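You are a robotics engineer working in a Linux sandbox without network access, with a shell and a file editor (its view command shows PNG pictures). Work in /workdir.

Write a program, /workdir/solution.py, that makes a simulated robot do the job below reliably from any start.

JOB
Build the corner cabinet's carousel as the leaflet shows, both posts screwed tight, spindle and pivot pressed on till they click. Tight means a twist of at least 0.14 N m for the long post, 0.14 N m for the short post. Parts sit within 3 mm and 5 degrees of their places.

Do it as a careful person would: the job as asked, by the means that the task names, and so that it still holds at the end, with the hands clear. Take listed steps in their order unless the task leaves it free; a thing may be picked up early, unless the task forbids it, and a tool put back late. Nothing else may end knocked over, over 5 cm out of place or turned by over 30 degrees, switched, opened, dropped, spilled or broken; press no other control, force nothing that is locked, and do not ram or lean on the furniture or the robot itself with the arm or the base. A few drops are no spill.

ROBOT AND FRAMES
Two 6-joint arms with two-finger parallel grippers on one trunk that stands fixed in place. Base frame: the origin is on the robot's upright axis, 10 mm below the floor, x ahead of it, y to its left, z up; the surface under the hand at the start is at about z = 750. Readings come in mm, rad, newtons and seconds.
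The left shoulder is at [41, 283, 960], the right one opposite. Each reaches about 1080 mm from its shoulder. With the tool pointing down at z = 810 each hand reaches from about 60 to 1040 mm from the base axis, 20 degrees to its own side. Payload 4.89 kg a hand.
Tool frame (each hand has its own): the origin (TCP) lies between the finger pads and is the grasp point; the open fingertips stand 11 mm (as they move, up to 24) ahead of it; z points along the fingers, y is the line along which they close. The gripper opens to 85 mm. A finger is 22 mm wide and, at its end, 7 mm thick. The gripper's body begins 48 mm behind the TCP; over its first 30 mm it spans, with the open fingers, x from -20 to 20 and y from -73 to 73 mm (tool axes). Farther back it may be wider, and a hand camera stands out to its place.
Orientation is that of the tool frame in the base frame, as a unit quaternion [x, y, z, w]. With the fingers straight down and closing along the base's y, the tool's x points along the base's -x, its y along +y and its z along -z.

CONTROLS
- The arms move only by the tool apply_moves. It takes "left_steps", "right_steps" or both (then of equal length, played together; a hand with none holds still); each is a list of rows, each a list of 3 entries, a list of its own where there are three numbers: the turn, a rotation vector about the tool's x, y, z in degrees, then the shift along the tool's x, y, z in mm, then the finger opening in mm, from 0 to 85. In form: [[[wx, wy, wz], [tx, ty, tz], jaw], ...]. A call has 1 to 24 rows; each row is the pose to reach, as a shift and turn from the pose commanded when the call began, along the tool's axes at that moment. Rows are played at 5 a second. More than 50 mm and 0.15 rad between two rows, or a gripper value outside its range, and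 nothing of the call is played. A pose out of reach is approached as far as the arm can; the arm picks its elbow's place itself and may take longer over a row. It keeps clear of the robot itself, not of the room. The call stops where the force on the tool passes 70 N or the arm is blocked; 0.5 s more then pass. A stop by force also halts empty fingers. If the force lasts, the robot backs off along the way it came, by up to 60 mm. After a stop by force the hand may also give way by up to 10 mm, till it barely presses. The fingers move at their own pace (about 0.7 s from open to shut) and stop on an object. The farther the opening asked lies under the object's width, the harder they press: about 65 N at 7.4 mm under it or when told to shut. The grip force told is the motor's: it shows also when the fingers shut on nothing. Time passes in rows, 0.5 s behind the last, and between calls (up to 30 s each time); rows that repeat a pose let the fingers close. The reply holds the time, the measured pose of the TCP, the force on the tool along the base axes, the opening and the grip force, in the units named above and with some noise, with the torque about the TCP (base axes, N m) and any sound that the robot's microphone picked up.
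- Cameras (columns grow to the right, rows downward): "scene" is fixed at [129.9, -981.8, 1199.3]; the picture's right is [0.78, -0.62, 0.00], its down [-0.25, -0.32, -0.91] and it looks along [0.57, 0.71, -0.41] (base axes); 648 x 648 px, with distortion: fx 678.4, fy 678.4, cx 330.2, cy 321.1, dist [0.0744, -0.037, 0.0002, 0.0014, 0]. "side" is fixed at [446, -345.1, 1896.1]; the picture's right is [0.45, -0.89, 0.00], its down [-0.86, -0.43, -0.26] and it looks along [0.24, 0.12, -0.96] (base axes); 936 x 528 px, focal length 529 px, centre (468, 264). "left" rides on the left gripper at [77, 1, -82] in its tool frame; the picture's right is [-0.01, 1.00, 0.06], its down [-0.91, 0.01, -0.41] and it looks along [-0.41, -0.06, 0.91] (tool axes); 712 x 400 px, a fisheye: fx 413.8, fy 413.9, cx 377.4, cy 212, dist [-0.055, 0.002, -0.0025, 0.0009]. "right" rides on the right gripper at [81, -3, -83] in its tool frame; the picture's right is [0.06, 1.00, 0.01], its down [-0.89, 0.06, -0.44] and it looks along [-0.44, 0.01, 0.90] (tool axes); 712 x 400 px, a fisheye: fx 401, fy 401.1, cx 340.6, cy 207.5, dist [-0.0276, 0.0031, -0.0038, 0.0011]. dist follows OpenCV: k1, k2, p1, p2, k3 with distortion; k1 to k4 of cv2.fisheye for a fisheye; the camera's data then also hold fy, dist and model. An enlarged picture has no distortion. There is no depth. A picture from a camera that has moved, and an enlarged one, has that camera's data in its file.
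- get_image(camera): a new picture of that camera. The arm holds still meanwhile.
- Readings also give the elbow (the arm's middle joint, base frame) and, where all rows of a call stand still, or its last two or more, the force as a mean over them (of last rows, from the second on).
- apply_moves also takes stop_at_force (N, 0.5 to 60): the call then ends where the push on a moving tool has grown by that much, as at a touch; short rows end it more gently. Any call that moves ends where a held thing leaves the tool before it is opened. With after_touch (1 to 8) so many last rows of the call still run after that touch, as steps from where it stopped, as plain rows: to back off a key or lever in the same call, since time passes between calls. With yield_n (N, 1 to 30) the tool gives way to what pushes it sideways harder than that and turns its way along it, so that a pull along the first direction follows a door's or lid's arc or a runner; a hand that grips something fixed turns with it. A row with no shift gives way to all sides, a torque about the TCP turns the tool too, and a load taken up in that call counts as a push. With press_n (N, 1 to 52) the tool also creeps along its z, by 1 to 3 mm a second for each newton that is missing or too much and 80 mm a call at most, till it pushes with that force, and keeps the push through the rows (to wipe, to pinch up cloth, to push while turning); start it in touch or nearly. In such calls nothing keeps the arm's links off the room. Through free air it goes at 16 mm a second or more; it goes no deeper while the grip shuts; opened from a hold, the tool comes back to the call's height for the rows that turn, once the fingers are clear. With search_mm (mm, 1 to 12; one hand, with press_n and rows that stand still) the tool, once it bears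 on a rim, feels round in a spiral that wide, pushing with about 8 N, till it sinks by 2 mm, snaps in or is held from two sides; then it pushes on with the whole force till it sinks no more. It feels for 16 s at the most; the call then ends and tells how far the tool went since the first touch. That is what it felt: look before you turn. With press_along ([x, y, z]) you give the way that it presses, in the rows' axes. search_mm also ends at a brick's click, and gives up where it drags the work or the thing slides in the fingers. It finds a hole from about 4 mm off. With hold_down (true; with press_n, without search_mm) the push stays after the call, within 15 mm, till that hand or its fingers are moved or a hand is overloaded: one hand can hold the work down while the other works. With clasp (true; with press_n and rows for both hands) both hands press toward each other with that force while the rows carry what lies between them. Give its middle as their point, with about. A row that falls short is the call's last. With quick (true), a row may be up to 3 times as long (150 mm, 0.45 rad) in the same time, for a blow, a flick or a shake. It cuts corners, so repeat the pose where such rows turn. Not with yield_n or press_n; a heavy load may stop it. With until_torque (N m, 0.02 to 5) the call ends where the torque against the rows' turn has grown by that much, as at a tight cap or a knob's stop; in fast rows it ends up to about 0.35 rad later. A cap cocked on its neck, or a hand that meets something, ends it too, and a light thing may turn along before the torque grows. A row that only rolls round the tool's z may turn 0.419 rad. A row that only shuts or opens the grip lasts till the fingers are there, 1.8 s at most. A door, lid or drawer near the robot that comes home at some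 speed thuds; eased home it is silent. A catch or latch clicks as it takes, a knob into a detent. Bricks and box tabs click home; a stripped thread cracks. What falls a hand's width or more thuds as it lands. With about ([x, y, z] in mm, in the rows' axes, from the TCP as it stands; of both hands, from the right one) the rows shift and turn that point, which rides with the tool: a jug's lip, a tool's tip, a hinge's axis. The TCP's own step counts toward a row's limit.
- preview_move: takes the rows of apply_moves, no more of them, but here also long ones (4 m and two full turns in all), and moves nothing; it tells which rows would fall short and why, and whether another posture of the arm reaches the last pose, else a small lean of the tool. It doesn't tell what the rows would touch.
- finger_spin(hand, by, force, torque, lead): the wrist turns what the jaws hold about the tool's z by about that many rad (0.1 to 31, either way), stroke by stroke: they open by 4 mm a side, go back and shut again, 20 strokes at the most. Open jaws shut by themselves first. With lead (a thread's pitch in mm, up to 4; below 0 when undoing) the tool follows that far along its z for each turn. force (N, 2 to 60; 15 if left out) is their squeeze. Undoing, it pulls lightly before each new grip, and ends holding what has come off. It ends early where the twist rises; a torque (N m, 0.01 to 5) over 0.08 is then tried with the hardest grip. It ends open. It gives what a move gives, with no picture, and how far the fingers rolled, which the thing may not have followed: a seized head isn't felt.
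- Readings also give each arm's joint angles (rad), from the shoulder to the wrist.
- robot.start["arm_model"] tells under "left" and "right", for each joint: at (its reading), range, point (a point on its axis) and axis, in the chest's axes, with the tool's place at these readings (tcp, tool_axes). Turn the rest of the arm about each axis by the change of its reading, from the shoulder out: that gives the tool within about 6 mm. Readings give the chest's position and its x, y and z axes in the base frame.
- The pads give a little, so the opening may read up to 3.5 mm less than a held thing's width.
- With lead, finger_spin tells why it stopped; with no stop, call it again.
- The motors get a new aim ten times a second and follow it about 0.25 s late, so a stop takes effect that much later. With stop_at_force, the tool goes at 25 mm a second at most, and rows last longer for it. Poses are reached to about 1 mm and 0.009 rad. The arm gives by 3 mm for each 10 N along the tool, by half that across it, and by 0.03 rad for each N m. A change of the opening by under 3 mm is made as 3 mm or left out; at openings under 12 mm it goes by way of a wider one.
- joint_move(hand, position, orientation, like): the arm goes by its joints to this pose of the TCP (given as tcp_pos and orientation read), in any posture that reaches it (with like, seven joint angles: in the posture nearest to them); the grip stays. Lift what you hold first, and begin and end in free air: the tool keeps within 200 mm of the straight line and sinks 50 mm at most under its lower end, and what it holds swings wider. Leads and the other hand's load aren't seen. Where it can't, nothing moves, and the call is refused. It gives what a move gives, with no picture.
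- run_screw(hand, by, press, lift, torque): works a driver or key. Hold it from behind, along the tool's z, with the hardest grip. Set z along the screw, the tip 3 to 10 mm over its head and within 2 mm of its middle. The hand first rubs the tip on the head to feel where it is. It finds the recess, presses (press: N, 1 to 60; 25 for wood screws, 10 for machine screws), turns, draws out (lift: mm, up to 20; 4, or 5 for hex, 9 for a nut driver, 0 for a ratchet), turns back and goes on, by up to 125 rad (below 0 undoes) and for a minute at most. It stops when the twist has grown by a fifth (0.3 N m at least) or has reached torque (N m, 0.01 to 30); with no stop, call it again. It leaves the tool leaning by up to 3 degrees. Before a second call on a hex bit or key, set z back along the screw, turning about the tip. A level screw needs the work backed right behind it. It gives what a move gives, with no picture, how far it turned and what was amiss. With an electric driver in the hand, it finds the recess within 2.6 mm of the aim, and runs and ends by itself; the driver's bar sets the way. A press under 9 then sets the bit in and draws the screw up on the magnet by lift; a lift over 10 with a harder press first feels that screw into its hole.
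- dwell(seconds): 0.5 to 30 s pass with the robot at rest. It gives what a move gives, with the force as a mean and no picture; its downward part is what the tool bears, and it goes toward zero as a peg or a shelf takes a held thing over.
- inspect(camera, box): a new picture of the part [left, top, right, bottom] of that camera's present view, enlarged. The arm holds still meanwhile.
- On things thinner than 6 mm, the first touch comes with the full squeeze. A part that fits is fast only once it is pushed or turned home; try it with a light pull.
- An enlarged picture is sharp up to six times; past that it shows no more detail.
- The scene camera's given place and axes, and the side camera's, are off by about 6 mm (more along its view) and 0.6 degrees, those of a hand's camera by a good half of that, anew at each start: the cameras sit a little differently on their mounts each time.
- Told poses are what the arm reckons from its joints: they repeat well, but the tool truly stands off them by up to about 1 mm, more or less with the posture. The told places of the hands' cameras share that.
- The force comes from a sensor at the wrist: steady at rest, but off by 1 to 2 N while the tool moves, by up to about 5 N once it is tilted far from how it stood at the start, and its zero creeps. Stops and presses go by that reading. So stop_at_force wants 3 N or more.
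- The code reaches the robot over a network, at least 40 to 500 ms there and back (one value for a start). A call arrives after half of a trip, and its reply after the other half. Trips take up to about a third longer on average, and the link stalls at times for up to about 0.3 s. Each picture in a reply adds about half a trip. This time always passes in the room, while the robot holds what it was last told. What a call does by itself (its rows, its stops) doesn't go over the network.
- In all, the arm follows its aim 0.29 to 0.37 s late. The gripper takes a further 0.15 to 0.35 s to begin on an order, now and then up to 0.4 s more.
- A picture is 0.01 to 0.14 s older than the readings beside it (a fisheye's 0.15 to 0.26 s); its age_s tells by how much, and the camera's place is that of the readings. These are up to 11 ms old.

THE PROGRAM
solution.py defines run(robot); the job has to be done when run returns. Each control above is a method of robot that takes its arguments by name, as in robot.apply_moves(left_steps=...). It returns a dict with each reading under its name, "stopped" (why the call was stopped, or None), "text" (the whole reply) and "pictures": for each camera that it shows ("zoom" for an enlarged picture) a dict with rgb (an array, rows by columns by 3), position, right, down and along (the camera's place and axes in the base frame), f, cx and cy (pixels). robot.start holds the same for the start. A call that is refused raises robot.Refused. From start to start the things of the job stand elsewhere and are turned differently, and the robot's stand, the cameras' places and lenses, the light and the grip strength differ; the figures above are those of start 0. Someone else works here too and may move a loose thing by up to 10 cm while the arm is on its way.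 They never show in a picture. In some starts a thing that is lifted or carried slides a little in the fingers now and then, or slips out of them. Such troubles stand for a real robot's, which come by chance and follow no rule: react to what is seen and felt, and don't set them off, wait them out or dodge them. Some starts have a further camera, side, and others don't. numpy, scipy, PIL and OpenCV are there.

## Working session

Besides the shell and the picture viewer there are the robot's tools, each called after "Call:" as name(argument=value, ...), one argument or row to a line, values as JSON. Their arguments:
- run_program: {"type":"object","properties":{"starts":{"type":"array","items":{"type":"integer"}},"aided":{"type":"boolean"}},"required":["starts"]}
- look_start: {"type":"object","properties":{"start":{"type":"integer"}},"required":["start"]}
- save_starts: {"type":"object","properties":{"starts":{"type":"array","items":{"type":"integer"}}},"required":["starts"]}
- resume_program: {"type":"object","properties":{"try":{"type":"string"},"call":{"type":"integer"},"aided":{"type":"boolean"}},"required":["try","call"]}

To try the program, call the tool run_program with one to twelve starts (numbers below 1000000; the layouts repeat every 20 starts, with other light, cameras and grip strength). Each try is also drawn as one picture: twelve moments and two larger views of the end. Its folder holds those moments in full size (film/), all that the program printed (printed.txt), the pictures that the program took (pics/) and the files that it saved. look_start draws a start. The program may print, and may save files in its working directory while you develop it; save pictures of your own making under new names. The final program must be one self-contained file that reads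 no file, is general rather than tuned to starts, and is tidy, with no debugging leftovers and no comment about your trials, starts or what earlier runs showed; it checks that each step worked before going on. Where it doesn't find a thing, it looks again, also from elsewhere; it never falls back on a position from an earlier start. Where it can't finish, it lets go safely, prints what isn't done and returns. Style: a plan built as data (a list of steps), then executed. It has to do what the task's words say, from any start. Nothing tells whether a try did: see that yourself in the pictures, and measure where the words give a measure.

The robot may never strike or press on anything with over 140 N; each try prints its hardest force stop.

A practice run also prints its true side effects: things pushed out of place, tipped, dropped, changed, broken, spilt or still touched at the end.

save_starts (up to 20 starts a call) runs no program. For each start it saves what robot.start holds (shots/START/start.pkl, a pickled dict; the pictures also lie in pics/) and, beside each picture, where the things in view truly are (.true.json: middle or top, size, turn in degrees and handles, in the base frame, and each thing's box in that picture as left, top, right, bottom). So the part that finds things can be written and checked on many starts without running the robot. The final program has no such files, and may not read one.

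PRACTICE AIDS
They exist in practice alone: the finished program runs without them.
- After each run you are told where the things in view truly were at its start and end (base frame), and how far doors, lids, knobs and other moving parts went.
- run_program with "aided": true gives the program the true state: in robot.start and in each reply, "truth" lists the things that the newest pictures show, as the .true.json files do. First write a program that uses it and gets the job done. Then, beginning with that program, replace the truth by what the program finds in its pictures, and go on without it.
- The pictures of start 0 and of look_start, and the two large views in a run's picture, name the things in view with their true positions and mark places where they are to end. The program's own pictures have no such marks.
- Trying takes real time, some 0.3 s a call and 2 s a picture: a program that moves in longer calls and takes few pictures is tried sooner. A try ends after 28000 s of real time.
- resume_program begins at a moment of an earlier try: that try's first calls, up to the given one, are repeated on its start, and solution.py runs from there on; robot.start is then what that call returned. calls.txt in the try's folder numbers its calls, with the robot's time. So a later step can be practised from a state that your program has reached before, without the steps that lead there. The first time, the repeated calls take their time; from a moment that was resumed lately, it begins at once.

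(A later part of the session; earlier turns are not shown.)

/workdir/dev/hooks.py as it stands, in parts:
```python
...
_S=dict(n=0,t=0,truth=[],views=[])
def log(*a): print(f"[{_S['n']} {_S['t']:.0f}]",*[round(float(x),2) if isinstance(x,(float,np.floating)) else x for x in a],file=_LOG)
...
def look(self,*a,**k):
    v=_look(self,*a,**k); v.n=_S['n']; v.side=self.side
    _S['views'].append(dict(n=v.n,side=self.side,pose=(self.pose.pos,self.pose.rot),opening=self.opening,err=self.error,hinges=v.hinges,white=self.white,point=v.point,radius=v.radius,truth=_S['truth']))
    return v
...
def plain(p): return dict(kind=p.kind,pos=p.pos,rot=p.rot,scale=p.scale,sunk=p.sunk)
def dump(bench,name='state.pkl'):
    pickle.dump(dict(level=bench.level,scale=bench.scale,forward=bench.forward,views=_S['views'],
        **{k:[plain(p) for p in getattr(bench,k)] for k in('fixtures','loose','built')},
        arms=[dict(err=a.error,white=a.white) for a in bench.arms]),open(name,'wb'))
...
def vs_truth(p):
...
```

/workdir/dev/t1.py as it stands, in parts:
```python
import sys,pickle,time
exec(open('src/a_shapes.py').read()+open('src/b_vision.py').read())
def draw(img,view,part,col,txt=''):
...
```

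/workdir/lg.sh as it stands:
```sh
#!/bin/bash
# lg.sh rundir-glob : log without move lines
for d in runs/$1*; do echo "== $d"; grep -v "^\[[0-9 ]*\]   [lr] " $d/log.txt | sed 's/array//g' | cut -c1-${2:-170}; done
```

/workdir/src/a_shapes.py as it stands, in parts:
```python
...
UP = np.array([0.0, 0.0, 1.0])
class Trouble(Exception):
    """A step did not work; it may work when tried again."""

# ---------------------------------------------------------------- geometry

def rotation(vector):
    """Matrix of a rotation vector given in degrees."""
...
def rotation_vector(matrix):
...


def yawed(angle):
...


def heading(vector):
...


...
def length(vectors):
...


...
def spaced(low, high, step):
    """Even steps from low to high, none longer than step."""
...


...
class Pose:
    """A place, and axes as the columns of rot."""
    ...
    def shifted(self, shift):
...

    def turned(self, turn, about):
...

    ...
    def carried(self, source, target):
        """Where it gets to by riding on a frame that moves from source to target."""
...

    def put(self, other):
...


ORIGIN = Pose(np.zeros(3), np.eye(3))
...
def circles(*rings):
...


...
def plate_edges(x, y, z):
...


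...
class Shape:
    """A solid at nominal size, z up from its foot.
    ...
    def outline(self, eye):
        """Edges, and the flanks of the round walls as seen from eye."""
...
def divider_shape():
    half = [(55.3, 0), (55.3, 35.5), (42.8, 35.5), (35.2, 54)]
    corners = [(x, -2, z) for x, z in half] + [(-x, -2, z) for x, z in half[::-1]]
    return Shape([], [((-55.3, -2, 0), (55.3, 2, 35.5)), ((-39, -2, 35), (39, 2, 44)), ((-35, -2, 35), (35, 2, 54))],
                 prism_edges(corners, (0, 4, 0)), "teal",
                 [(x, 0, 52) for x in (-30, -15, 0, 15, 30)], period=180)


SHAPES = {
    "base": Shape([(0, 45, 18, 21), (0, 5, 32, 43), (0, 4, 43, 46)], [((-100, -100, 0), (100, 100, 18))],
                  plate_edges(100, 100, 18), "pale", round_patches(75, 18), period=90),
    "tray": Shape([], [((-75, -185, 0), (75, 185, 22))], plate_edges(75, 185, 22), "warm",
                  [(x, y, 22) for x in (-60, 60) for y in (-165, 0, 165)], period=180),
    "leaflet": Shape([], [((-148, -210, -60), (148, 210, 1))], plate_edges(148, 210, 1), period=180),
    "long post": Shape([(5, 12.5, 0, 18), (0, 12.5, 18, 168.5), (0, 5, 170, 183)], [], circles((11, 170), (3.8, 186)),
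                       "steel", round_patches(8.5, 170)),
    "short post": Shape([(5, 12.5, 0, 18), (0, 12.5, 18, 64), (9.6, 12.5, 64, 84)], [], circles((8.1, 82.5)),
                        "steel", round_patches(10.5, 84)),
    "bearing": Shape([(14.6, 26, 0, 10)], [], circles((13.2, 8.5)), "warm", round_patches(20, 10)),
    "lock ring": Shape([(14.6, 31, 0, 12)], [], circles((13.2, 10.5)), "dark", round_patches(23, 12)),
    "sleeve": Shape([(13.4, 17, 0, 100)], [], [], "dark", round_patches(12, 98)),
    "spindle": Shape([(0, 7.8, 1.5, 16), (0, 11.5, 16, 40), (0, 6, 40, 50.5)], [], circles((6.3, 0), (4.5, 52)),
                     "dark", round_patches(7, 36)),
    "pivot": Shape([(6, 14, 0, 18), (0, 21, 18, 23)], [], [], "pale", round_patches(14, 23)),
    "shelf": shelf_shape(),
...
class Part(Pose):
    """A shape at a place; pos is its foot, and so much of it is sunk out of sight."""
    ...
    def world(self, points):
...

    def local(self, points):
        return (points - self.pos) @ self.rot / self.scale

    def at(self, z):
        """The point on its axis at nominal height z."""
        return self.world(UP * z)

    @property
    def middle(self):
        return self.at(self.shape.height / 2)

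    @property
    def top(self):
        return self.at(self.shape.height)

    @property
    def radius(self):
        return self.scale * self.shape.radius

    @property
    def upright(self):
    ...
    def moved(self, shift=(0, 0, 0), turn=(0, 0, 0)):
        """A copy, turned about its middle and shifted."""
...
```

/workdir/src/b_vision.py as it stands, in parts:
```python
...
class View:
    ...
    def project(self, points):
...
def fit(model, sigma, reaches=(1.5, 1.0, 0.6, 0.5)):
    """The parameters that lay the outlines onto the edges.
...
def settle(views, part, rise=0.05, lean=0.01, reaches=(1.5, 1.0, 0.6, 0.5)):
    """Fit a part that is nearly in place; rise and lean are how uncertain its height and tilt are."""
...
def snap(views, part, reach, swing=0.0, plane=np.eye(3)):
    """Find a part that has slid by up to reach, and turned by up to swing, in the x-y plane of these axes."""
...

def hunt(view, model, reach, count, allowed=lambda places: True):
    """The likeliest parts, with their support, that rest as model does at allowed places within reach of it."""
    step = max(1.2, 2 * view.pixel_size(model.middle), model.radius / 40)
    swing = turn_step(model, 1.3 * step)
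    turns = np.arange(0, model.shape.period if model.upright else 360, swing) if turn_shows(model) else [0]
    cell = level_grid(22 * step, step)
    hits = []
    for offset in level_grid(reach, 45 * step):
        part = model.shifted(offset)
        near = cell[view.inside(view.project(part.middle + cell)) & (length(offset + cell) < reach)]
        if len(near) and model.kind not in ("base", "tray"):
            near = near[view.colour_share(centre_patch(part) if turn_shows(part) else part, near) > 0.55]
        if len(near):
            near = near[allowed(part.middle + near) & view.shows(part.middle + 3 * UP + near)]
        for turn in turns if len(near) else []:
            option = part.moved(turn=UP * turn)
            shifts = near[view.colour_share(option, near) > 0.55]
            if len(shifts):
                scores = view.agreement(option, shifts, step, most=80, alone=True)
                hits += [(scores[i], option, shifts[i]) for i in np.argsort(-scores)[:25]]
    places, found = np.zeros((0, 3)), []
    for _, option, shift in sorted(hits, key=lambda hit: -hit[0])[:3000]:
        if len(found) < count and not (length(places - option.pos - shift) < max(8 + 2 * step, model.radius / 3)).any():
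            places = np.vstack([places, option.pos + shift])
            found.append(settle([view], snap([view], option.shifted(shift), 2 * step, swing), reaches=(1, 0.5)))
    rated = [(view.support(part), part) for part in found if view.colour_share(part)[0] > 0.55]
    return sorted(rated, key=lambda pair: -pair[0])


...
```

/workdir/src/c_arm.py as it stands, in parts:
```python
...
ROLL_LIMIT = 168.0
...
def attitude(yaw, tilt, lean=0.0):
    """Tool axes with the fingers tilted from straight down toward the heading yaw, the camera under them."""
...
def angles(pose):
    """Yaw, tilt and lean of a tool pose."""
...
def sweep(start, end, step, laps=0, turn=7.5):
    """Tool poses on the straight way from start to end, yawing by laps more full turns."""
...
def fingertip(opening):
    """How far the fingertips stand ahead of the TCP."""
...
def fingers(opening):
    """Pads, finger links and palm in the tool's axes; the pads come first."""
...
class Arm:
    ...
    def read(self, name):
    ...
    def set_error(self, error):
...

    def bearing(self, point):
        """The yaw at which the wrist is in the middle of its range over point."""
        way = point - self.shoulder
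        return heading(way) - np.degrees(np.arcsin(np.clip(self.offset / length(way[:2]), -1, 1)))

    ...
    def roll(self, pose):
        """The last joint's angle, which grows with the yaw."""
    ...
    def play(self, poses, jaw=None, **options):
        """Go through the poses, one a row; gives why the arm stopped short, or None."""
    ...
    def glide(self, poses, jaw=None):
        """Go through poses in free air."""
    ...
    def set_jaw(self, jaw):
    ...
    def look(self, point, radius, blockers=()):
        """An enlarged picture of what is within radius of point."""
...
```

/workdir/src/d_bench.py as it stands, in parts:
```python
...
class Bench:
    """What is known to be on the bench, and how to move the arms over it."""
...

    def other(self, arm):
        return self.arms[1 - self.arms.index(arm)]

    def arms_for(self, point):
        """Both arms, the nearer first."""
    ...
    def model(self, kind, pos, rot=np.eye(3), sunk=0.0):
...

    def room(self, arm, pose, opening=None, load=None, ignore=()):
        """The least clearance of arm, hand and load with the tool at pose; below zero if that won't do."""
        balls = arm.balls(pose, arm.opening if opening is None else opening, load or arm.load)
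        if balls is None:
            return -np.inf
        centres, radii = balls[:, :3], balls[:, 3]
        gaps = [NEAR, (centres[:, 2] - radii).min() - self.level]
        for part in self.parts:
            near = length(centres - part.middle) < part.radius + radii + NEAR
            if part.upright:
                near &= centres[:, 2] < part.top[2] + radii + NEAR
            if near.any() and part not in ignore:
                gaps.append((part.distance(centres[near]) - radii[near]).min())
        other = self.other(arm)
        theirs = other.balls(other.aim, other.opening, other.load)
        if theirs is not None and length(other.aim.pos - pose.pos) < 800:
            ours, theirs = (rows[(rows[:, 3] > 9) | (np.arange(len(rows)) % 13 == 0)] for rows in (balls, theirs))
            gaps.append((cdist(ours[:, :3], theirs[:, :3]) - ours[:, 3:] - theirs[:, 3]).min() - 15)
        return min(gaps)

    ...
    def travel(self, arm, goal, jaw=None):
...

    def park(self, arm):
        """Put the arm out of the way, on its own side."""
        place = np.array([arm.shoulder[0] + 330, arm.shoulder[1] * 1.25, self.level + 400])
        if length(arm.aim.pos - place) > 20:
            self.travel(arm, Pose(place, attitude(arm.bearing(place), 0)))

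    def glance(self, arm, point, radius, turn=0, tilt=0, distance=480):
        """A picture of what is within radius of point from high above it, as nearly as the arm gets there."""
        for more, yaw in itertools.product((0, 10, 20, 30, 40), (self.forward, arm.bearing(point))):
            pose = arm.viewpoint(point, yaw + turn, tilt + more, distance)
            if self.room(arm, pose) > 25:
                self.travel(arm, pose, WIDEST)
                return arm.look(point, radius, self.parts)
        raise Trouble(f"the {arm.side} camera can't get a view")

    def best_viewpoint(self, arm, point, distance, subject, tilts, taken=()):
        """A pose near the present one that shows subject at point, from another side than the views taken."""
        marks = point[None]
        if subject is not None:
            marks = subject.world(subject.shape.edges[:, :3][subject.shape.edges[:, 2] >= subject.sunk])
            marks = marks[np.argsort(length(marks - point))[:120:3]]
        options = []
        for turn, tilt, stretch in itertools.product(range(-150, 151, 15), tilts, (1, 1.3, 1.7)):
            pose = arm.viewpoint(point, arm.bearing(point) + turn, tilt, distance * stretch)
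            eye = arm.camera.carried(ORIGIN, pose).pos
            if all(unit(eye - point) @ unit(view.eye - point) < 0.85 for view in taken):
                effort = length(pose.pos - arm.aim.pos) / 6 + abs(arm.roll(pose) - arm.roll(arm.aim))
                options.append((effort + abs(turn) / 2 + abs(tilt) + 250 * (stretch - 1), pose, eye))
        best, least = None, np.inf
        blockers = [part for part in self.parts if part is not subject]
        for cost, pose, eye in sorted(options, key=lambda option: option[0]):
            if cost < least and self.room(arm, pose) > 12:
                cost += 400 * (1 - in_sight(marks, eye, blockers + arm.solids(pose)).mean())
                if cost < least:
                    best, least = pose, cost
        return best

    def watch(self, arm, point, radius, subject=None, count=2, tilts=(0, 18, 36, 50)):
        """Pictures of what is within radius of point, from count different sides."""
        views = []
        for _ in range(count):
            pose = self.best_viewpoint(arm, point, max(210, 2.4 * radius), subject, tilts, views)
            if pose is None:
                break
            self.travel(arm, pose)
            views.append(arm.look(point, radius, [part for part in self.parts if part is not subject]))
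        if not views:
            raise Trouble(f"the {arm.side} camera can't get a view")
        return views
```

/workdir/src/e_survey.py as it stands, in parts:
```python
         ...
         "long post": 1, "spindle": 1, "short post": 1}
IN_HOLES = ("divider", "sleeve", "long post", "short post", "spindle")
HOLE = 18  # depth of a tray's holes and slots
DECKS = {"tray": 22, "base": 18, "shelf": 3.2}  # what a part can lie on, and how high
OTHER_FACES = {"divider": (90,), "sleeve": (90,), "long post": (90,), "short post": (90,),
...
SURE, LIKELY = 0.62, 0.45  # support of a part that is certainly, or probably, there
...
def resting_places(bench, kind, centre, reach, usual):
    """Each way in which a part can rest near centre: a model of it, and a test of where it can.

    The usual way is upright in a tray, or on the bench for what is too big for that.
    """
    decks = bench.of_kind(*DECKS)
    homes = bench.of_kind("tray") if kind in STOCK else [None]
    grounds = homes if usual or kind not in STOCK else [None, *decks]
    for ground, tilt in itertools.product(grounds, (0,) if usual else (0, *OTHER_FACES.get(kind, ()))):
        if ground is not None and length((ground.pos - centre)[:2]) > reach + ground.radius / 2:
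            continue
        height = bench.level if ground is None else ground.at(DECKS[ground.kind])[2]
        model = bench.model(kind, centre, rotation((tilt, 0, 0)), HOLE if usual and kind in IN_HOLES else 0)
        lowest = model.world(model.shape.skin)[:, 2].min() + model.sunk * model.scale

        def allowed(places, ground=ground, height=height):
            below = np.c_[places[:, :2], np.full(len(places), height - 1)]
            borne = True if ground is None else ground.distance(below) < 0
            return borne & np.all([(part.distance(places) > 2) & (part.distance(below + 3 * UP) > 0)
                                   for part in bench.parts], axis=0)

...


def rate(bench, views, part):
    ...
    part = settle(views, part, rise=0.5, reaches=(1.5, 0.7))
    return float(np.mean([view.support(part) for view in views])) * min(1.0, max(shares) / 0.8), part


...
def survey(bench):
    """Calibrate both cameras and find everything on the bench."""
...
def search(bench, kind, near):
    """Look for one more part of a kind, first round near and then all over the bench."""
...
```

View /workdir/pics/a.png

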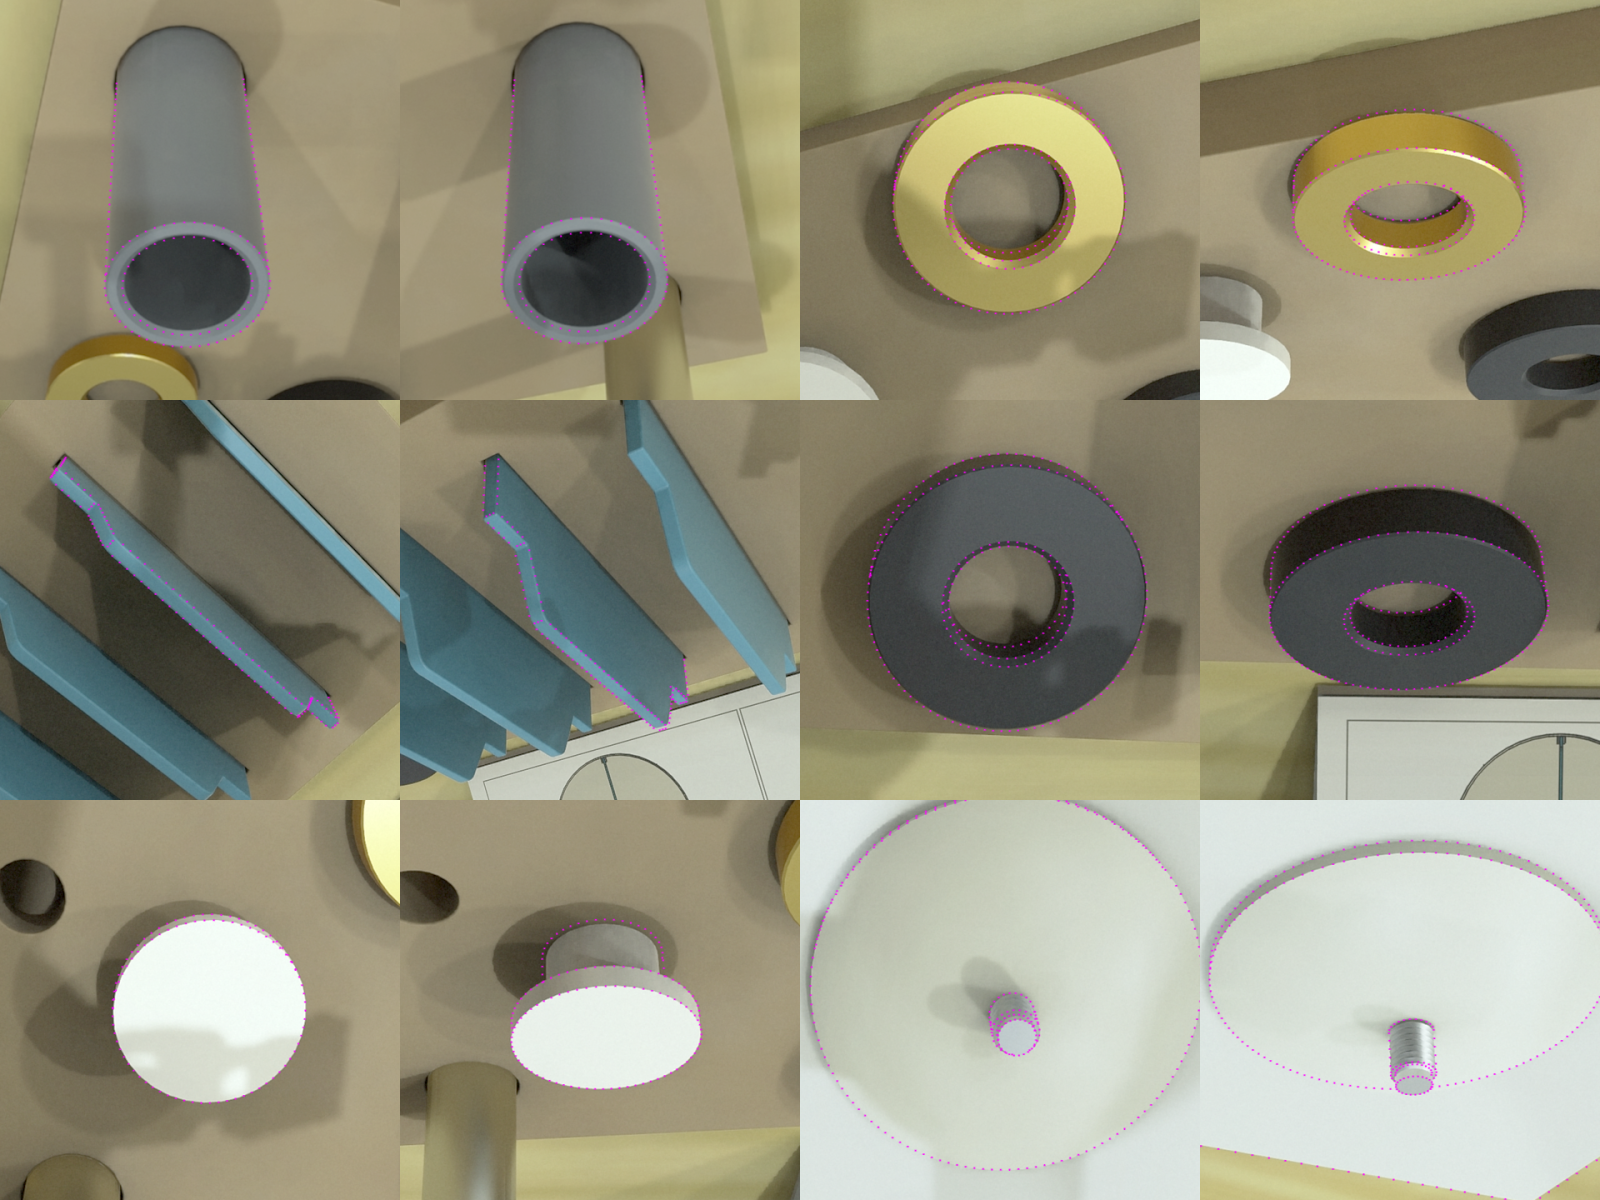

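```bash
cd /workdir && python3 - <<'E'
s=open('src/a_shapes.py').read()
s=s.replace('circles((11, 170), (3.8, 186))','circles((11, 170), (4, 186))').replace('(0, 5, 170, 183)]','(0, 5, 170, 183.5)]')
s=s.replace('circles((8.1, 82.5))','circles((8, 82.6))')
s=s.replace('Shape([(14.6, 26, 0, 10)], [], circles((13.2, 8.5))','Shape([(14.6, 25.7, 0, 10)], [], circles((13.1, 8.6))')
s=s.replace('Shape([(14.6, 31, 0, 12)], [], circles((13.2, 10.5))','Shape([(14.6, 30.8, 0, 12)], [], circles((13.1, 10.6))')
s=s.replace('Shape([(13.4, 17, 0, 100)], [], [],','Shape([(14.6, 16.9, 0, 100)], [], circles((13.1, 98.6)),')
s=s.replace('(6, 14, 0, 18), (0, 21, 18, 23)','(6, 13, 0, 18), (0, 21, 18, 23)')
s=s.replace('(0, 5, 32, 43), (0, 4, 43, 46)], [((-100, -100, 0), (100, 100, 18))],\n                  plate_edges(100, 100, 18),','(0, 5, 32, 43.5)], [((-100, -100, 0), (100, 100, 18))],\n                  plate_edges(100, 100, 18) + circles((4, 46)),')
s=s.replace('[(55.3, 0), (55.3, 35.5), (42.8, 35.5), (35.2, 54)]','[(55.2, 0), (55.2, 36), (42.1, 36), (34.9, 54)]').replace('((-55.3, -2, 0), (55.3, 2, 35.5))','((-55.2, -2, 0), (55.2, 2, 36))').replace('((-39, -2, 35), (39, 2, 44))','((-38, -2, 35), (38, 2, 45))')
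open('src/a_shapes.py','w').write(s)
s=open('src/e_survey.py').read()
s=s.replace('''IN_HOLES = ("divider", "sleeve", "long post", "short post", "spindle")
HOLE = 18  # depth of a tray's holes and slots
''','''SUNK = {"divider": 18, "sleeve": 18, "long post": 18, "short post": 17.5, "spindle": 16}  # into their trays
''').replace("HOLE if usual and kind in IN_HOLES else 0","SUNK.get(kind, 0) if usual else 0")
open('src/e_survey.py','w').write(s)
s=open('src/b_vision.py').read()
s=s.replace('''def hunt(''','''def backing(views, part):
    return float(np.mean([view.support(part) for view in views]))


def pinpoint(views, part, reach, swing=0.0, rise=0.0):
    """Find a part within reach, swing and rise of its place; gives its support, and the part."""
    options = [settle(views, snap(views, part.shifted(UP * lift), reach, swing), 0.3 + rise / 3, reaches=(1, 0.6, 0.4))
               for lift in spaced(-rise, rise, 1.5)]
    return max(((backing(views, option), option) for option in options), key=lambda pair: pair[0])


def hunt(''')
s=s.replace("allowed=lambda places: True","allowed=lambda places: np.True_")
open('src/b_vision.py','w').write(s)
s=open('src/e_survey.py').read()
s=s.replace("float(np.mean([view.support(part) for view in views])) * min","backing(views, part) * min")
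open('src/e_survey.py','w').write(s)
E
cat > src/f_grasps.py <<'E'


# ------------------------------------------------------------------ grasps

@dataclass(frozen=True)
class Grip:
    """How a kind of part is held while upright."""
    width: float
    tip: float  # height of the fingers' lowest corner above the part's foot
    depth: float  # from the fingertips to where the part's axis crosses the pads
    tilts: tuple  # of the tool, the best first


GRIPS = {
    "long post": Grip(25, 136, 14, (0, 15, 30, 45)),
    "short post": Grip(25, 52, 14, (0, 15, 30, 45)),
    "sleeve": Grip(34, 72, 14, (0, 15, 30, 45)),
    "bearing": Grip(52, 1.2, 9, (0, 20, 40)),
    "lock ring": Grip(62, 1.5, 9, (0, 20, 40)),
    "shelf": Grip(48.8, 9, 13, (40,)),
    "divider": Grip(4, 30, 12, (0, 12, -12, 24, -24, 36)),
    "spindle": Grip(23, 19, 13, (0, 20, 40)),
    "pivot": Grip(42, 8, 11, (0, 20, 40)),
}
COLUMN = ("base", "long post", "short post", "spindle")  # what the other parts go onto
HOVER = 14.0  # a part waits this high over what it goes onto
BACK_OFF = 40.0  # the hand comes and goes this far along its fingers


@dataclass(eq=False)
class Grasp:
    arm: Arm
    pose: Pose
    opening: float
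    seat: Part  # where the part goes, turned to suit the hand


def backed_off(pose):
    return pose.shifted(-BACK_OFF * pose.rot[:, 2])


def column(bench):
    return [part for part in bench.built if part.kind in COLUMN][-1]


def mount_for(bench, kind):
    """The built part that a kind of part goes onto."""
    return [part for part in bench.built if part.kind == "shelf"][-1] if kind == "divider" else column(bench)


def hover_height(bench, seat):
    return mount_for(bench, seat.kind).top[2] + HOVER - seat.pos[2]


def grasp_poses(part):
    """Tool poses that hold the part, each with how awkward it is."""
    grip = GRIPS[part.kind]
    reach = fingertip(grip.width * part.scale)
    if part.upright:
        yaws = {"divider": (0, 180), "shelf": (45, 135, 225, 315)}.get(part.kind, range(0, 360, 12))
        for yaw, tilt in itertools.product(yaws, grip.tilts):
            rot = attitude(heading(part.rot[:, 0]) + yaw, tilt)
            contact = part.at(grip.tip) + UP * (np.abs(rot[2]) @ (11, 0, grip.depth))
            yield 4 * abs(tilt), Pose(contact - rot[:, 2] * (reach - grip.depth), rot)
    elif abs(part.rot[2, 2]) < 0.1 and part.shape.period is None:
        height = grip.width * part.scale / 2 - 1.5  # of the axis over the pads' lowest corner
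        for yaw, tilt in itertools.product((0, 180), (-55, -45, -35, -25, 25, 35, 45, 55)):
            rot = attitude(heading(part.rot[:, 2]) + yaw, tilt)
            sin, _, cos = np.abs(rot[2])
            inward = min(11, height / 2 / sin)
            contact = (np.sign(tilt) * (11 - inward), 0, reach - (height - inward * sin) / cos)
            yield 0, Pose(part.at(grip.tip + grip.depth) - rot @ contact, rot)


def cheapest(options, surcharge):
    """The least total cost and its option, among pairs of base cost and option.

    surcharge gives an option's further cost, which is slow to reckon, and what to keep of it.
    """
    best = np.inf, None
    for cost, option in sorted(options, key=lambda pair: pair[0]):
        if cost >= best[0]:
            break
        more, result = surcharge(option)
        if cost + more < best[0]:
            best = cost + more, result
    return best


def crowding(bench, arm, pose, opening, lift, ignore=()):
    """The cost of working at pose, backing off from it and rising by lift; infinite where that can't be done."""
    if bench.room(arm, pose, opening, ignore=ignore, bare=True) < 0.2:
        return np.inf
    poses = [backed_off(pose), *(pose.shifted(UP * height) for height in spaced(10, lift, 50))]
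    room = min(bench.room(arm, other, opening, ignore=ignore, bare=True) for other in poses)
    return np.inf if room < 0.2 else 14 * max(0.0, 8 - room)


def best_seat(bench, arm, load, seats):
    """The cost of putting a load into the handiest of the seats, and that seat."""
    opening = GRIPS[load.kind].width * load.scale + 8
    liked = 90 if load.kind.endswith("post") and load.rot[2, 2] < -0.99 else 0  # leaves a long first stroke
    options = []
    for seat in seats:
        pose = ORIGIN.carried(load, seat)
        if pose.rot[2, 2] < -0.35:
            options.append((abs(arm.roll(pose) - liked) / 2 + 60 * (1 + pose.rot[2, 2]), (pose, seat)))
    lift = hover_height(bench, seats[0]) + 20
    return cheapest(options, lambda option: (crowding(bench, arm, option[0], opening, lift), option[1]))


def plan_grasp(bench, arm, part, seats):
    """The best way for arm to take the part and put it into one of the seats, or None."""
    known = {}

    def surcharge(option):
        pose, opening = option
        load = part.carried(pose, ORIGIN)
        key = tuple(np.append(load.pos, 100 * load.rot[:, 0 if part.shape.period else 2:]).round())
        if key not in known:
            known[key] = best_seat(bench, arm, load, seats)[0]
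        if known[key] == np.inf:
            return np.inf, None
        return known[key] + crowding(bench, arm, pose, opening, part.sunk + 25, [part]), option

    width = GRIPS[part.kind].width * part.scale
    options = [(cost + abs(arm.roll(pose)) / 2 + extra, (pose, max(width + gap, 15)))
               for cost, pose in grasp_poses(part) for gap, extra in ((11, 0), (5, 25))]
    _, best = cheapest(options, surcharge)
    return best and Grasp(arm, *best, best_seat(bench, arm, part.carried(best[0], ORIGIN), seats)[1])
E
cat > src/g_steps.py <<'E'


# ------------------------------------------------------------------- steps

LEAD = 1.5  # of the posts' threads, in a turn


def seats_for(bench, step):
    """The step's part in its place, in every turn that will do."""
    foot = np.append(column(bench).pos[:2], bench.built[0].at(step.height)[2])
    if step.kind == "divider":
        shelf = mount_for(bench, step.kind)
        yaw = heading(shelf.rot[:, 0])
        slots = sorted((yawed(yaw + 90 * quarter) for quarter in range(4)), key=lambda slot: -slot[1, 0])
        slots = [(shelf.at(DECKS["shelf"]) + 80.5 * shelf.scale * slot[:, 0], slot) for slot in slots]
        foot, slot = next(pair for pair in slots if all(length(part.pos - pair[0]) > 30 for part in bench.built))
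        return [bench.model(step.kind, foot, slot @ yawed(turn)) for turn in (0, 180)]
    turns = range(0, 360, 90 if step.kind == "shelf" else 15)
    return [bench.model(step.kind, foot, bench.built[0].rot @ yawed(turn)) for turn in turns]


def examine(bench, arm, part, reach=10):
    """Look closely at a part from two sides; gives its support, the part as found and the views."""
    point = part.at(max(part.shape.height - 25, part.shape.height / 2)) if part.upright else part.middle
    views = bench.watch(arm, point, {"shelf": 150, "base": 110, "divider": 75}.get(part.kind, 60), part)
    return *pinpoint(views, part, reach, 6, 3 if len(views) > 1 else 0), views


def choose(bench, step):
    """A loose part for the step and the arm to bring it."""
    seats = seats_for(bench, step)
    if not [part for part in bench.loose if part.kind == step.kind]:
        bench.loose += search(bench, step.kind, seats[0].pos)
    leftward = (seats[0].pos - column(bench).pos)[1]

    def effort(pair):
        part, arm = pair
        wrong_side = step.kind == "divider" and leftward * arm.shoulder[1] < 0
        return (length(part.pos - arm.shoulder) + 400 * wrong_side + 500 * (arm is not bench.arms_for(part.pos)[0])
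                + length(arm.aim.pos - seats[0].pos) / 4)

    pairs = itertools.product([part for part in bench.loose if part.kind == step.kind], bench.arms)
    for part, arm in sorted(pairs, key=effort):
        with bench.supposing_parked(bench.other(arm)):
            if plan_grasp(bench, arm, part, seats):
                return part, arm
    raise Trouble(f"no {step.kind} can be brought to its place")


def pick(bench, arm, part, step):
    """Take the part up; gives the seat that it is to go to."""
    if step.kind == "shelf":  # once held, it hides the post
        support, found, _ = examine(bench, arm, column(bench))
        follow_mount(bench, column(bench), found, support)
    support, found, views = examine(bench, arm, part)
    if support < LIKELY:
        raise Missing(part)
    part.put(found)
    grasp = plan_grasp(bench, arm, part, seats_for(bench, step))
    if grasp is None:
        raise Trouble(f"the {part.kind} can't be grasped")
    arm.set_jaw(grasp.opening)
    bench.travel(arm, backed_off(grasp.pose))
    view = arm.look(views[0].point, views[0].radius, bench.besides(part))
    if pinpoint([view], part, 3)[0] < 0.35:
        raise Missing(part)
    stopped = arm.play(sweep(arm.aim, grasp.pose, 5), stop_at_force=6)
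    if stopped:
        short = length(arm.pose.pos - grasp.pose.pos)
        arm.play([arm.aim.shifted(UP * 0.8) if short < 2.5 else backed_off(arm.aim)])
        if short >= 2.5:
            raise Missing(part)
    arm.set_jaw(0)
    if not -5 < arm.opening - GRIPS[part.kind].width * part.scale < 2.5:
        arm.set_jaw(grasp.opening)
        arm.play([backed_off(arm.aim)])
        raise Missing(part)
    bench.loose.remove(part)
    arm.load = replace(part.carried(arm.pose, ORIGIN), sunk=0.0)
    lift = next((h for h in range(20, 240, 10) if not 0 > bench.room(arm, arm.aim.shifted(UP * h)) - 12 > -99), 40)
    arm.glide(sweep(arm.aim, arm.aim.shifted(UP * lift), 8))
    return grasp.seat


def follow_mount(bench, mount, found, support):
    """Move what is built so far to where its part mount was found."""
    if support < LIKELY:
        raise Missing(mount)
    was = copy.copy(mount)
    riders = bench.built[bench.built.index(mount):] if mount.shape.period else []
    for part in bench.built:
        part.put(part.carried(was, found) if part in riders else part.shifted(found.pos - was.pos))


def regard_load(arm):
    """Measure how the load lies in the fingers."""
    held = arm.held
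    view = arm.look(held.at(min(held.shape.height / 2, 45)), min(held.radius, 55) + 8)
    view.blockers.pop()
    tool = arm.pose.rot
    sigma = [0.2, 0.7, 0.2, 0.5, 0.1, 0.5]
    if held.kind != "divider":  # which the camera sees edge on
        held, sigma = snap([view], held, 12, 14, tool[:, [2, 0, 1]]), [1, 0.7, 1, 0.3, 1, 0.3]
    x = fit(lambda x: [(view, held.moved(tool @ x[:3], tool @ x[3:]))], sigma)
    held = held.moved(tool @ x[:3], tool @ x[3:])
    return view.support(held), held


def line_up(bench, arm, seat):
    """Bring the load over its seat and measure both; gives the seat as found."""
    mount = mount_for(bench, seat.kind)
    above = ORIGIN.carried(arm.load, seat).shifted(UP * (hover_height(bench, seat) + 18))
    if seat.kind == "shelf":
        bench.travel(arm, above)
    else:
        sides = [above.turned(UP * turn, mount.pos) for turn in (50, -50, 35, -35)]
        sides = [pose for pose in sides if bench.room(arm, pose) > 5]
        sides.sort(key=lambda pose: abs(arm.roll(pose) - arm.roll(arm.aim)) + abs(arm.roll(pose) - arm.roll(above)))
        point, radius = (mount.top - 12 * UP, 50) if seat.kind != "divider" else ((2 * seat.middle + mount.top) / 3, 100)
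        views = []
        for pose in [*sides[:1], above]:
            bench.travel(arm, pose)
            views.append(arm.look(point, radius, bench.besides(mount)))
        support, found = pinpoint(views, mount, 15, 10, 1.5)
        was = copy.copy(mount)
        follow_mount(bench, mount, found, support)
        seat = seat.carried(was, found)
    support, held = regard_load(arm)
    if support > LIKELY:
        arm.load = held.carried(arm.pose, ORIGIN)
    return seat


def lower(bench, arm, step, seat):
    """Let the load down into its seat, feeling round for the way in where it catches."""
    mount = mount_for(bench, seat.kind)
    home = ORIGIN.carried(arm.load, seat)
    mouth = mount.top[2] - seat.pos[2]
    rest = step.proud * bench.scale
    end, force, creep = (0.7, 4, 1.2) if seat.kind == "divider" else (min(rest, 4) - 4, 8, 1.5)
    arm.glide(sweep(arm.aim, home.shifted(UP * (mouth + 5)), 15))
    offsets = [np.zeros(3)] + [yawed(turn)[:, 0] * size for size in (1.1, 2.2) for turn in (0, 180, 60, 240, 120, 300)]
    for offset in offsets:
        heights = [arm.aim.pos[2] - home.pos[2]]
        while heights[-1] > end:
            slow = heights[-1] > mouth - 24 or heights[-1] < rest + 8
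            heights.append(max(end, heights[-1] - (creep if slow else 5)))
        arm.play([home.shifted(offset + UP * height) for height in heights], stop_at_force=force)
        if arm.pose.pos[2] - home.pos[2] < rest + 2.5:
            return
        arm.play([arm.aim.shifted(UP * 2.5)])
    arm.play(sweep(arm.aim, home.shifted(UP * (mouth + HOVER)), 8))
    raise Trouble(f"the {seat.kind} doesn't go in")


def let_go(bench, arm):
    """Open the fingers and back off; gives the part as it was left."""
    part, arm.load = arm.held, None
    arm.set_jaw(max(15, GRIPS[part.kind].width * part.scale + 8))
    arm.glide(sweep(arm.aim, backed_off(arm.aim), 14))
    return part


def twist(arm, turn, pace, **options):
    """Turn the tool clockwise about the vertical, following the thread; gives why it stopped."""
    start = arm.aim
    return arm.play([start.turned(-UP * angle, start.pos).shifted(-UP * LEAD * angle / 360)
                     for angle in spaced(0, turn, pace)[1:]], **options)


def wind_back(arm, height):
    """Take a new grip, at this height, with the wrist turned all the way back."""
    load, arm.load = arm.load, None
    arm.set_jaw(GRIPS[load.kind].width * load.scale + 9)
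    start = Pose(np.append(arm.aim.pos[:2], height), attitude(angles(arm.aim)[0], 0))
    arm.glide([start.turned(UP * angle, start.pos) for angle in spaced(0, ROLL_LIMIT - 2 - arm.roll(start), 20)])
    arm.set_jaw(0)
    arm.load = load


def screw(bench, arm, seat):
    for _ in range(10):
        arm.play([arm.aim.shifted(-UP * 1.2)])
        if twist(arm, arm.roll(arm.aim) + ROLL_LIMIT - 2, 12, until_torque=0.09):
            break
        wind_back(arm, arm.pose.pos[2])
    else:
        raise Trouble(f"the {seat.kind} doesn't get tight")


def press(bench, arm, seat):
    pass


def fit_part(bench, step):
    """Carry out one step of the plan."""
    part, arm = choose(bench, step)
    bench.park(bench.other(arm))
    seat = pick(bench, arm, part, step)
    seat = line_up(bench, arm, seat)
    lower(bench, arm, step, seat)
    if step.fasten:
        step.fasten(bench, arm, seat)
    let_go(bench, arm)
    bench.built.append(seat)
    support, found, _ = examine(bench, arm, seat)
    if seat.kind in COLUMN:
        follow_mount(bench, seat, found, support)
    elif support > LIKELY:
        seat.put(found)


@dataclass(frozen=True)
class Step:
    kind: str
    height: float  # of the part's foot over the bench, at nominal size
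    fasten: object = None
    proud: float = 0.0  # how much higher it stands before it is fastened


def tier(height):
    """A shelf on its bearing, with four dividers and a lock ring."""
    return [Step("bearing", height), Step("shelf", height + 10),
            *(Step("divider", height + 13) for _ in range(4)), Step("lock ring", height + 50)]


PLAN = [
    Step("long post", 32, screw, 8),
    *tier(32),
    Step("sleeve", 94),
    Step("short post", 202, screw, 10),
    *tier(194),
    Step("spindle", 270, press, 10),
    Step("pivot", 310, press, 8),
]


def run(robot):
    bench = Bench(robot)
    survey(bench)
    for step in PLAN:
        fit_part(bench, step)
E
python3 - <<'E'
s=open('/workdir/src/a_shapes.py').read()
s=s.replace('''

# ---------------------------------------------------------------- geometry''','''

class Missing(Trouble):
    """A part is not where it was thought to be."""

    def __init__(self, part):
        super().__init__(f"the {part.kind} is not where it was")
        self.part = part


# ---------------------------------------------------------------- geometry''',1)
open('/workdir/src/a_shapes.py','w').write(s)
s=open('/workdir/src/c_arm.py').read()
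s=s.replace('''    def bearing(self''','''    @property
    def held(self):
        return self.load.carried(ORIGIN, self.pose)

    def bearing(self''')
open('/workdir/src/c_arm.py','w').write(s)
s=open('/workdir/src/d_bench.py').read()
s=s.replace('''    def other(self''','''    def besides(self, subject):
        return [part for part in self.parts if part is not subject]

    def other(self''')
s=s.replace("[part for part in self.parts if part is not subject]))","self.besides(subject)))").replace("blockers = [part for part in self.parts if part is not subject]","blockers = self.besides(subject)")
s=s.replace("opening=None, load=None, ignore=()):","opening=None, ignore=(), bare=False):").replace("load or arm.load)","None if bare else arm.load)")
a=s.index('    def park('); b=s.index('    def glance')
s=s[:a]+'''    def parking(self, arm):
        """A pose out of the way, on the arm's own side."""
        place = np.array([arm.shoulder[0] + 330, arm.shoulder[1] * 1.25, self.level + 400])
        return Pose(place, attitude(arm.bearing(place), 0))

    def park(self, arm):
        if length(arm.aim.pos - self.parking(arm).pos) > 20:
            self.travel(arm, self.parking(arm))

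    @contextlib.contextmanager
    def supposing_parked(self, arm):
        aim, arm.aim = arm.aim, self.parking(arm)
        try:
            yield
        finally:
            arm.aim = aim

'''+s[b:]
open('/workdir/src/d_bench.py','w').write(s)
E
cat >> dev/hooks.py <<'E'
import os
def _draw(view,part,tag):
    img=(255*(np.clip(view.rgb,0,255)/255)**.75).astype(np.uint8)
    for u in view.project(part.world(view.outline(part)[0])): cv2.circle(img,tuple((u*16).round().astype(int)),10,(255,0,255),-1,cv2.LINE_AA,4)
    cv2.imwrite(f'fit_{view.n:04d}_{tag}.jpg'.replace(' ','_'),img[...,::-1],[cv2.IMWRITE_JPEG_QUALITY,80])
def rel(a,b): return f"d {(a.pos-b.pos).round(1)} r {rotation_vector(a.rot@b.rot.T).round(1)}"
_pin=pinpoint
def pinpoint(views,part,*a):
    s,p=_pin(views,part,*a); log('PIN',p.kind,np.array([v.support(p) for v in views]),p.pos.round(1),rel(p,part),vs_truth(p))
    for v in views: _draw(v,p,p.kind)
    return s,p
_reg=regard_load
def regard_load(arm):
    s,p=_reg(arm); log('HELD',p.kind,s,'tool',rel(p.carried(arm.pose,ORIGIN),arm.load),vs_truth(p)); _draw(_S['view'],p,'held'); return s,p
_fit_part=fit_part
def fit_part(bench,step):
    k=len(bench.built)-1; log('STEP',k,step.kind,'cpu %.0f'%time.process_time()); _S['bench']=bench; dump(bench,f'state_{k}.pkl',False)
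    _fit_part(bench,step)
_pg=plan_grasp
def plan_grasp(bench,arm,part,seats):
    t=time.process_time(); g=_pg(bench,arm,part,seats)
    if g: q=ORIGIN.carried(part.carried(g.pose,ORIGIN),g.seat)
    if not g or sys._getframe(1).f_code.co_name!='choose': log('GRASP',arm.side,g and f'roll {arm.roll(g.pose):.0f} tilt {angles(g.pose)[1]:.0f} o {g.opening:.0f} -> roll {arm.roll(q):.0f} tilt {angles(q)[1]:.0f}','%.1fs'%(time.process_time()-t))
    return g
import sys
def restore(robot,st):
    b=Bench(robot); b.level,b.scale,b.forward=st['level'],st['scale'],st['forward']
    for k in('fixtures','loose','built'): setattr(b,k,[Part(p['pos'],p['rot'],p['kind'],SHAPES[p['kind']],p['scale'],p['sunk']) for p in st[k]])
    for a,d in zip(b.arms,st['arms']): a.set_error(d['err']); a.white=d['white']
    _S['bench']=b; return b
_run=run
def run(robot):
    try: _run(robot)
    except Exception: log(traceback.format_exc()); print('failed')
    if 'bench' in _S: dump(_S['bench'])
E
sed -i "s/def dump(bench,name='state.pkl'):/def dump(bench,name='state.pkl',views=True):/; s/views=_S\['views'\],/views=_S['views'] if views else [],n=_S['n'],/; s/v.n=_S\['n'\]; v.side=self.side/v.n=_S['n']; v.side=self.side; _S['view']=v/" dev/hooks.py
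python3 build.py hooks
```

```text
1578 lines
```

Call:
run_program(
  starts=[7],
  aided=true,
)

```text
start 7: the program ran to its end; ended at 353 s after 137 calls; force stops 0; side effects: none; picture: runs/010_start7/film.png
truly, at the start (base frame, mm): carousel base middle [462.0, -170.0, 760.0], turned -76.0 degrees; thrust bearing middle [711.0, 92.0, 764.0], turned 159.0 degrees; carousel shelf middle [484.0, 157.0, 757.0], turned -172.0 degrees; shelf divider middle [780.0, -70.0, 767.0], turned -173.0 degrees; shelf divider middle [776.0, -33.0, 767.0], turned -173.0 degrees; shelf divider middle [772.0, 5.0, 767.0], turned -173.0 degrees; shelf divider middle [767.0, 42.0, 767.0], turned -173.0 degrees; lock ring middle [781.0, 131.0, 765.0], turned -166.0 degrees; spacer sleeve middle [707.0, 219.0, 790.0], turned 78.0 degrees; thrust bearing middle [721.0, -443.0, 764.0], turned -159.0 degrees; carousel shelf middle [458.0, -566.0, 757.0], turned -136.0 degrees; shelf divider middle [738.0, -260.0, 767.0], turned -172.0 degrees; shelf divider middle [743.0, -297.0, 767.0], turned -172.0 degrees; shelf divider middle [748.0, -335.0, 767.0], turned -172.0 degrees; shelf divider middle [753.0, -372.0, 767.0], turned -172.0 degrees; lock ring middle [793.0, -431.0, 765.0], turned 6.0 degrees
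truly, at the end (base frame, mm): carousel base middle [463.0, -168.0, 760.0], turned -76.0 degrees; thrust bearing middle [711.0, 92.0, 764.0], turned 159.0 degrees; carousel shelf middle [484.0, 157.0, 757.0], turned -172.0 degrees; shelf divider middle [780.0, -70.0, 767.0], turned -173.0 degrees; shelf divider middle [776.0, -33.0, 767.0], turned -173.0 degrees; shelf divider middle [772.0, 5.0, 767.0], turned -173.0 degrees; shelf divider middle [767.0, 42.0, 767.0], turned -173.0 degrees; lock ring middle [781.0, 131.0, 765.0], turned -166.0 degrees; spacer sleeve middle [707.0, 219.0, 790.0], turned 78.0 degrees; thrust bearing middle [462.0, -168.0, 773.0], turned -152.0 degrees; carousel shelf middle [458.0, -566.0, 757.0], turned -136.0 degrees; shelf divider middle [738.0, -260.0, 767.0], turned -172.0 degrees; shelf divider middle [743.0, -297.0, 767.0], turned -172.0 degrees; shelf divider middle [748.0, -335.0, 767.0], turned -172.0 degrees; shelf divider middle [753.0, -372.0, 767.0], turned -172.0 degrees; lock ring middle [793.0, -431.0, 765.0], turned 6.0 degrees
failed
```

```bash
cd /workdir; ./lg.sh 010 | grep -v STOCK
```

```text
== runs/010_start7
[61 142] STEP 0 long post cpu 70
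[65 177] PIN long post [0.87 0.67] [785.1 227.  740.1] d [0.1 0.3 0.3] r [0. 0. 0.] 
[65 177] GRASP left roll 5 tilt -0 o 36 -> roll 89 tilt 0 0.0s
[68 182] PIN long post [0.81] [785.1 227.1 740.2] d [0.1 0.1 0.1] r [0. 0. 0.] 
[75 198] PIN base [0.91 0.9 ] [ 460.1 -169.8  735.8] d [-2.   0.4 -0.3] r [ 0.   0.  -6.8] err [-1.9  0.2 -1.4] yaw -6.8 tilt 0
[76 198] HELD long post 0.82 tool d [-1.8 -0.   8.7] r [-0.2 -1.  -0. ] 
[115 299] PIN long post [0.83 0.7 ] [ 461.7 -169.1  767.8] d [1.6 0.7 0.2] r [ 0. -0. -0.] 
[115 299] STEP 1 bearing cpu 73
[120 313] PIN bearing [0.91 0.93] [ 720.6 -443.3  758.6] d [-0.2 -0.2  0.5] r [0. 0. 0.] err [-0.4 -0.3 -0.4] yaw 0.0 tilt 0
[120 313] GRASP right roll 2 tilt 40 o 63 -> roll -24 tilt 40 0.6s
[123 318] PIN bearing [0.94] [ 720.2 -443.1  758.8] d [-0.4  0.3  0.1] r [ 0.  0. -0.] err [-0.8 -0.1 -0.3] yaw 0.0 tilt 0
[130 333] PIN long post [0.68 0.68] [ 462.6 -168.7  769. ] d [0.9 0.4 1.2] r [ 0. -0. -0.] 
[131 333] HELD bearing 0.97 tool d [-0.2 -0.5  0.5] r [-0.   0.1  0. ] err [ 0.6 -0.1  0.2] yaw 0.0 tilt 0
[137 353] TROUBLE no clear way for the right arm
[137 353] Traceback (most recent call last):
  File "solution.py", line 1576, in run
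    try: _run(robot)
         ~~~~^^^^^^^
  File "solution.py", line 1498, in run
    fit_part(bench, step)
    ~~~~~~~~^^^^^^^^^^^^^
  File "solution.py", line 1561, in fit_part
    _fit_part(bench,step)
    ~~~~~~~~~^^^^^^^^^^^^
  File "solution.py", line 1462, in fit_part
    support, found, _ = examine(bench, arm, seat)
                        ~~~~~~~^^^^^^^^^^^^^^^^^^
  File "solution.py", line 1281, in examine
    views = bench.watch(arm, point, {"shelf": 150, "base": 110, "divider": 75}.get(part.kind, 60), part)
  File "solution.py", line 920, in watch
    self.travel(arm, pose)
    ~~~~~~~~~~~^^^^^^^^^^^
  File "solution.py", line 862, in travel
    raise Trouble(f"no clear way for the {arm.side} arm")
<run_path>.Trouble: no clear way for the right arm
```

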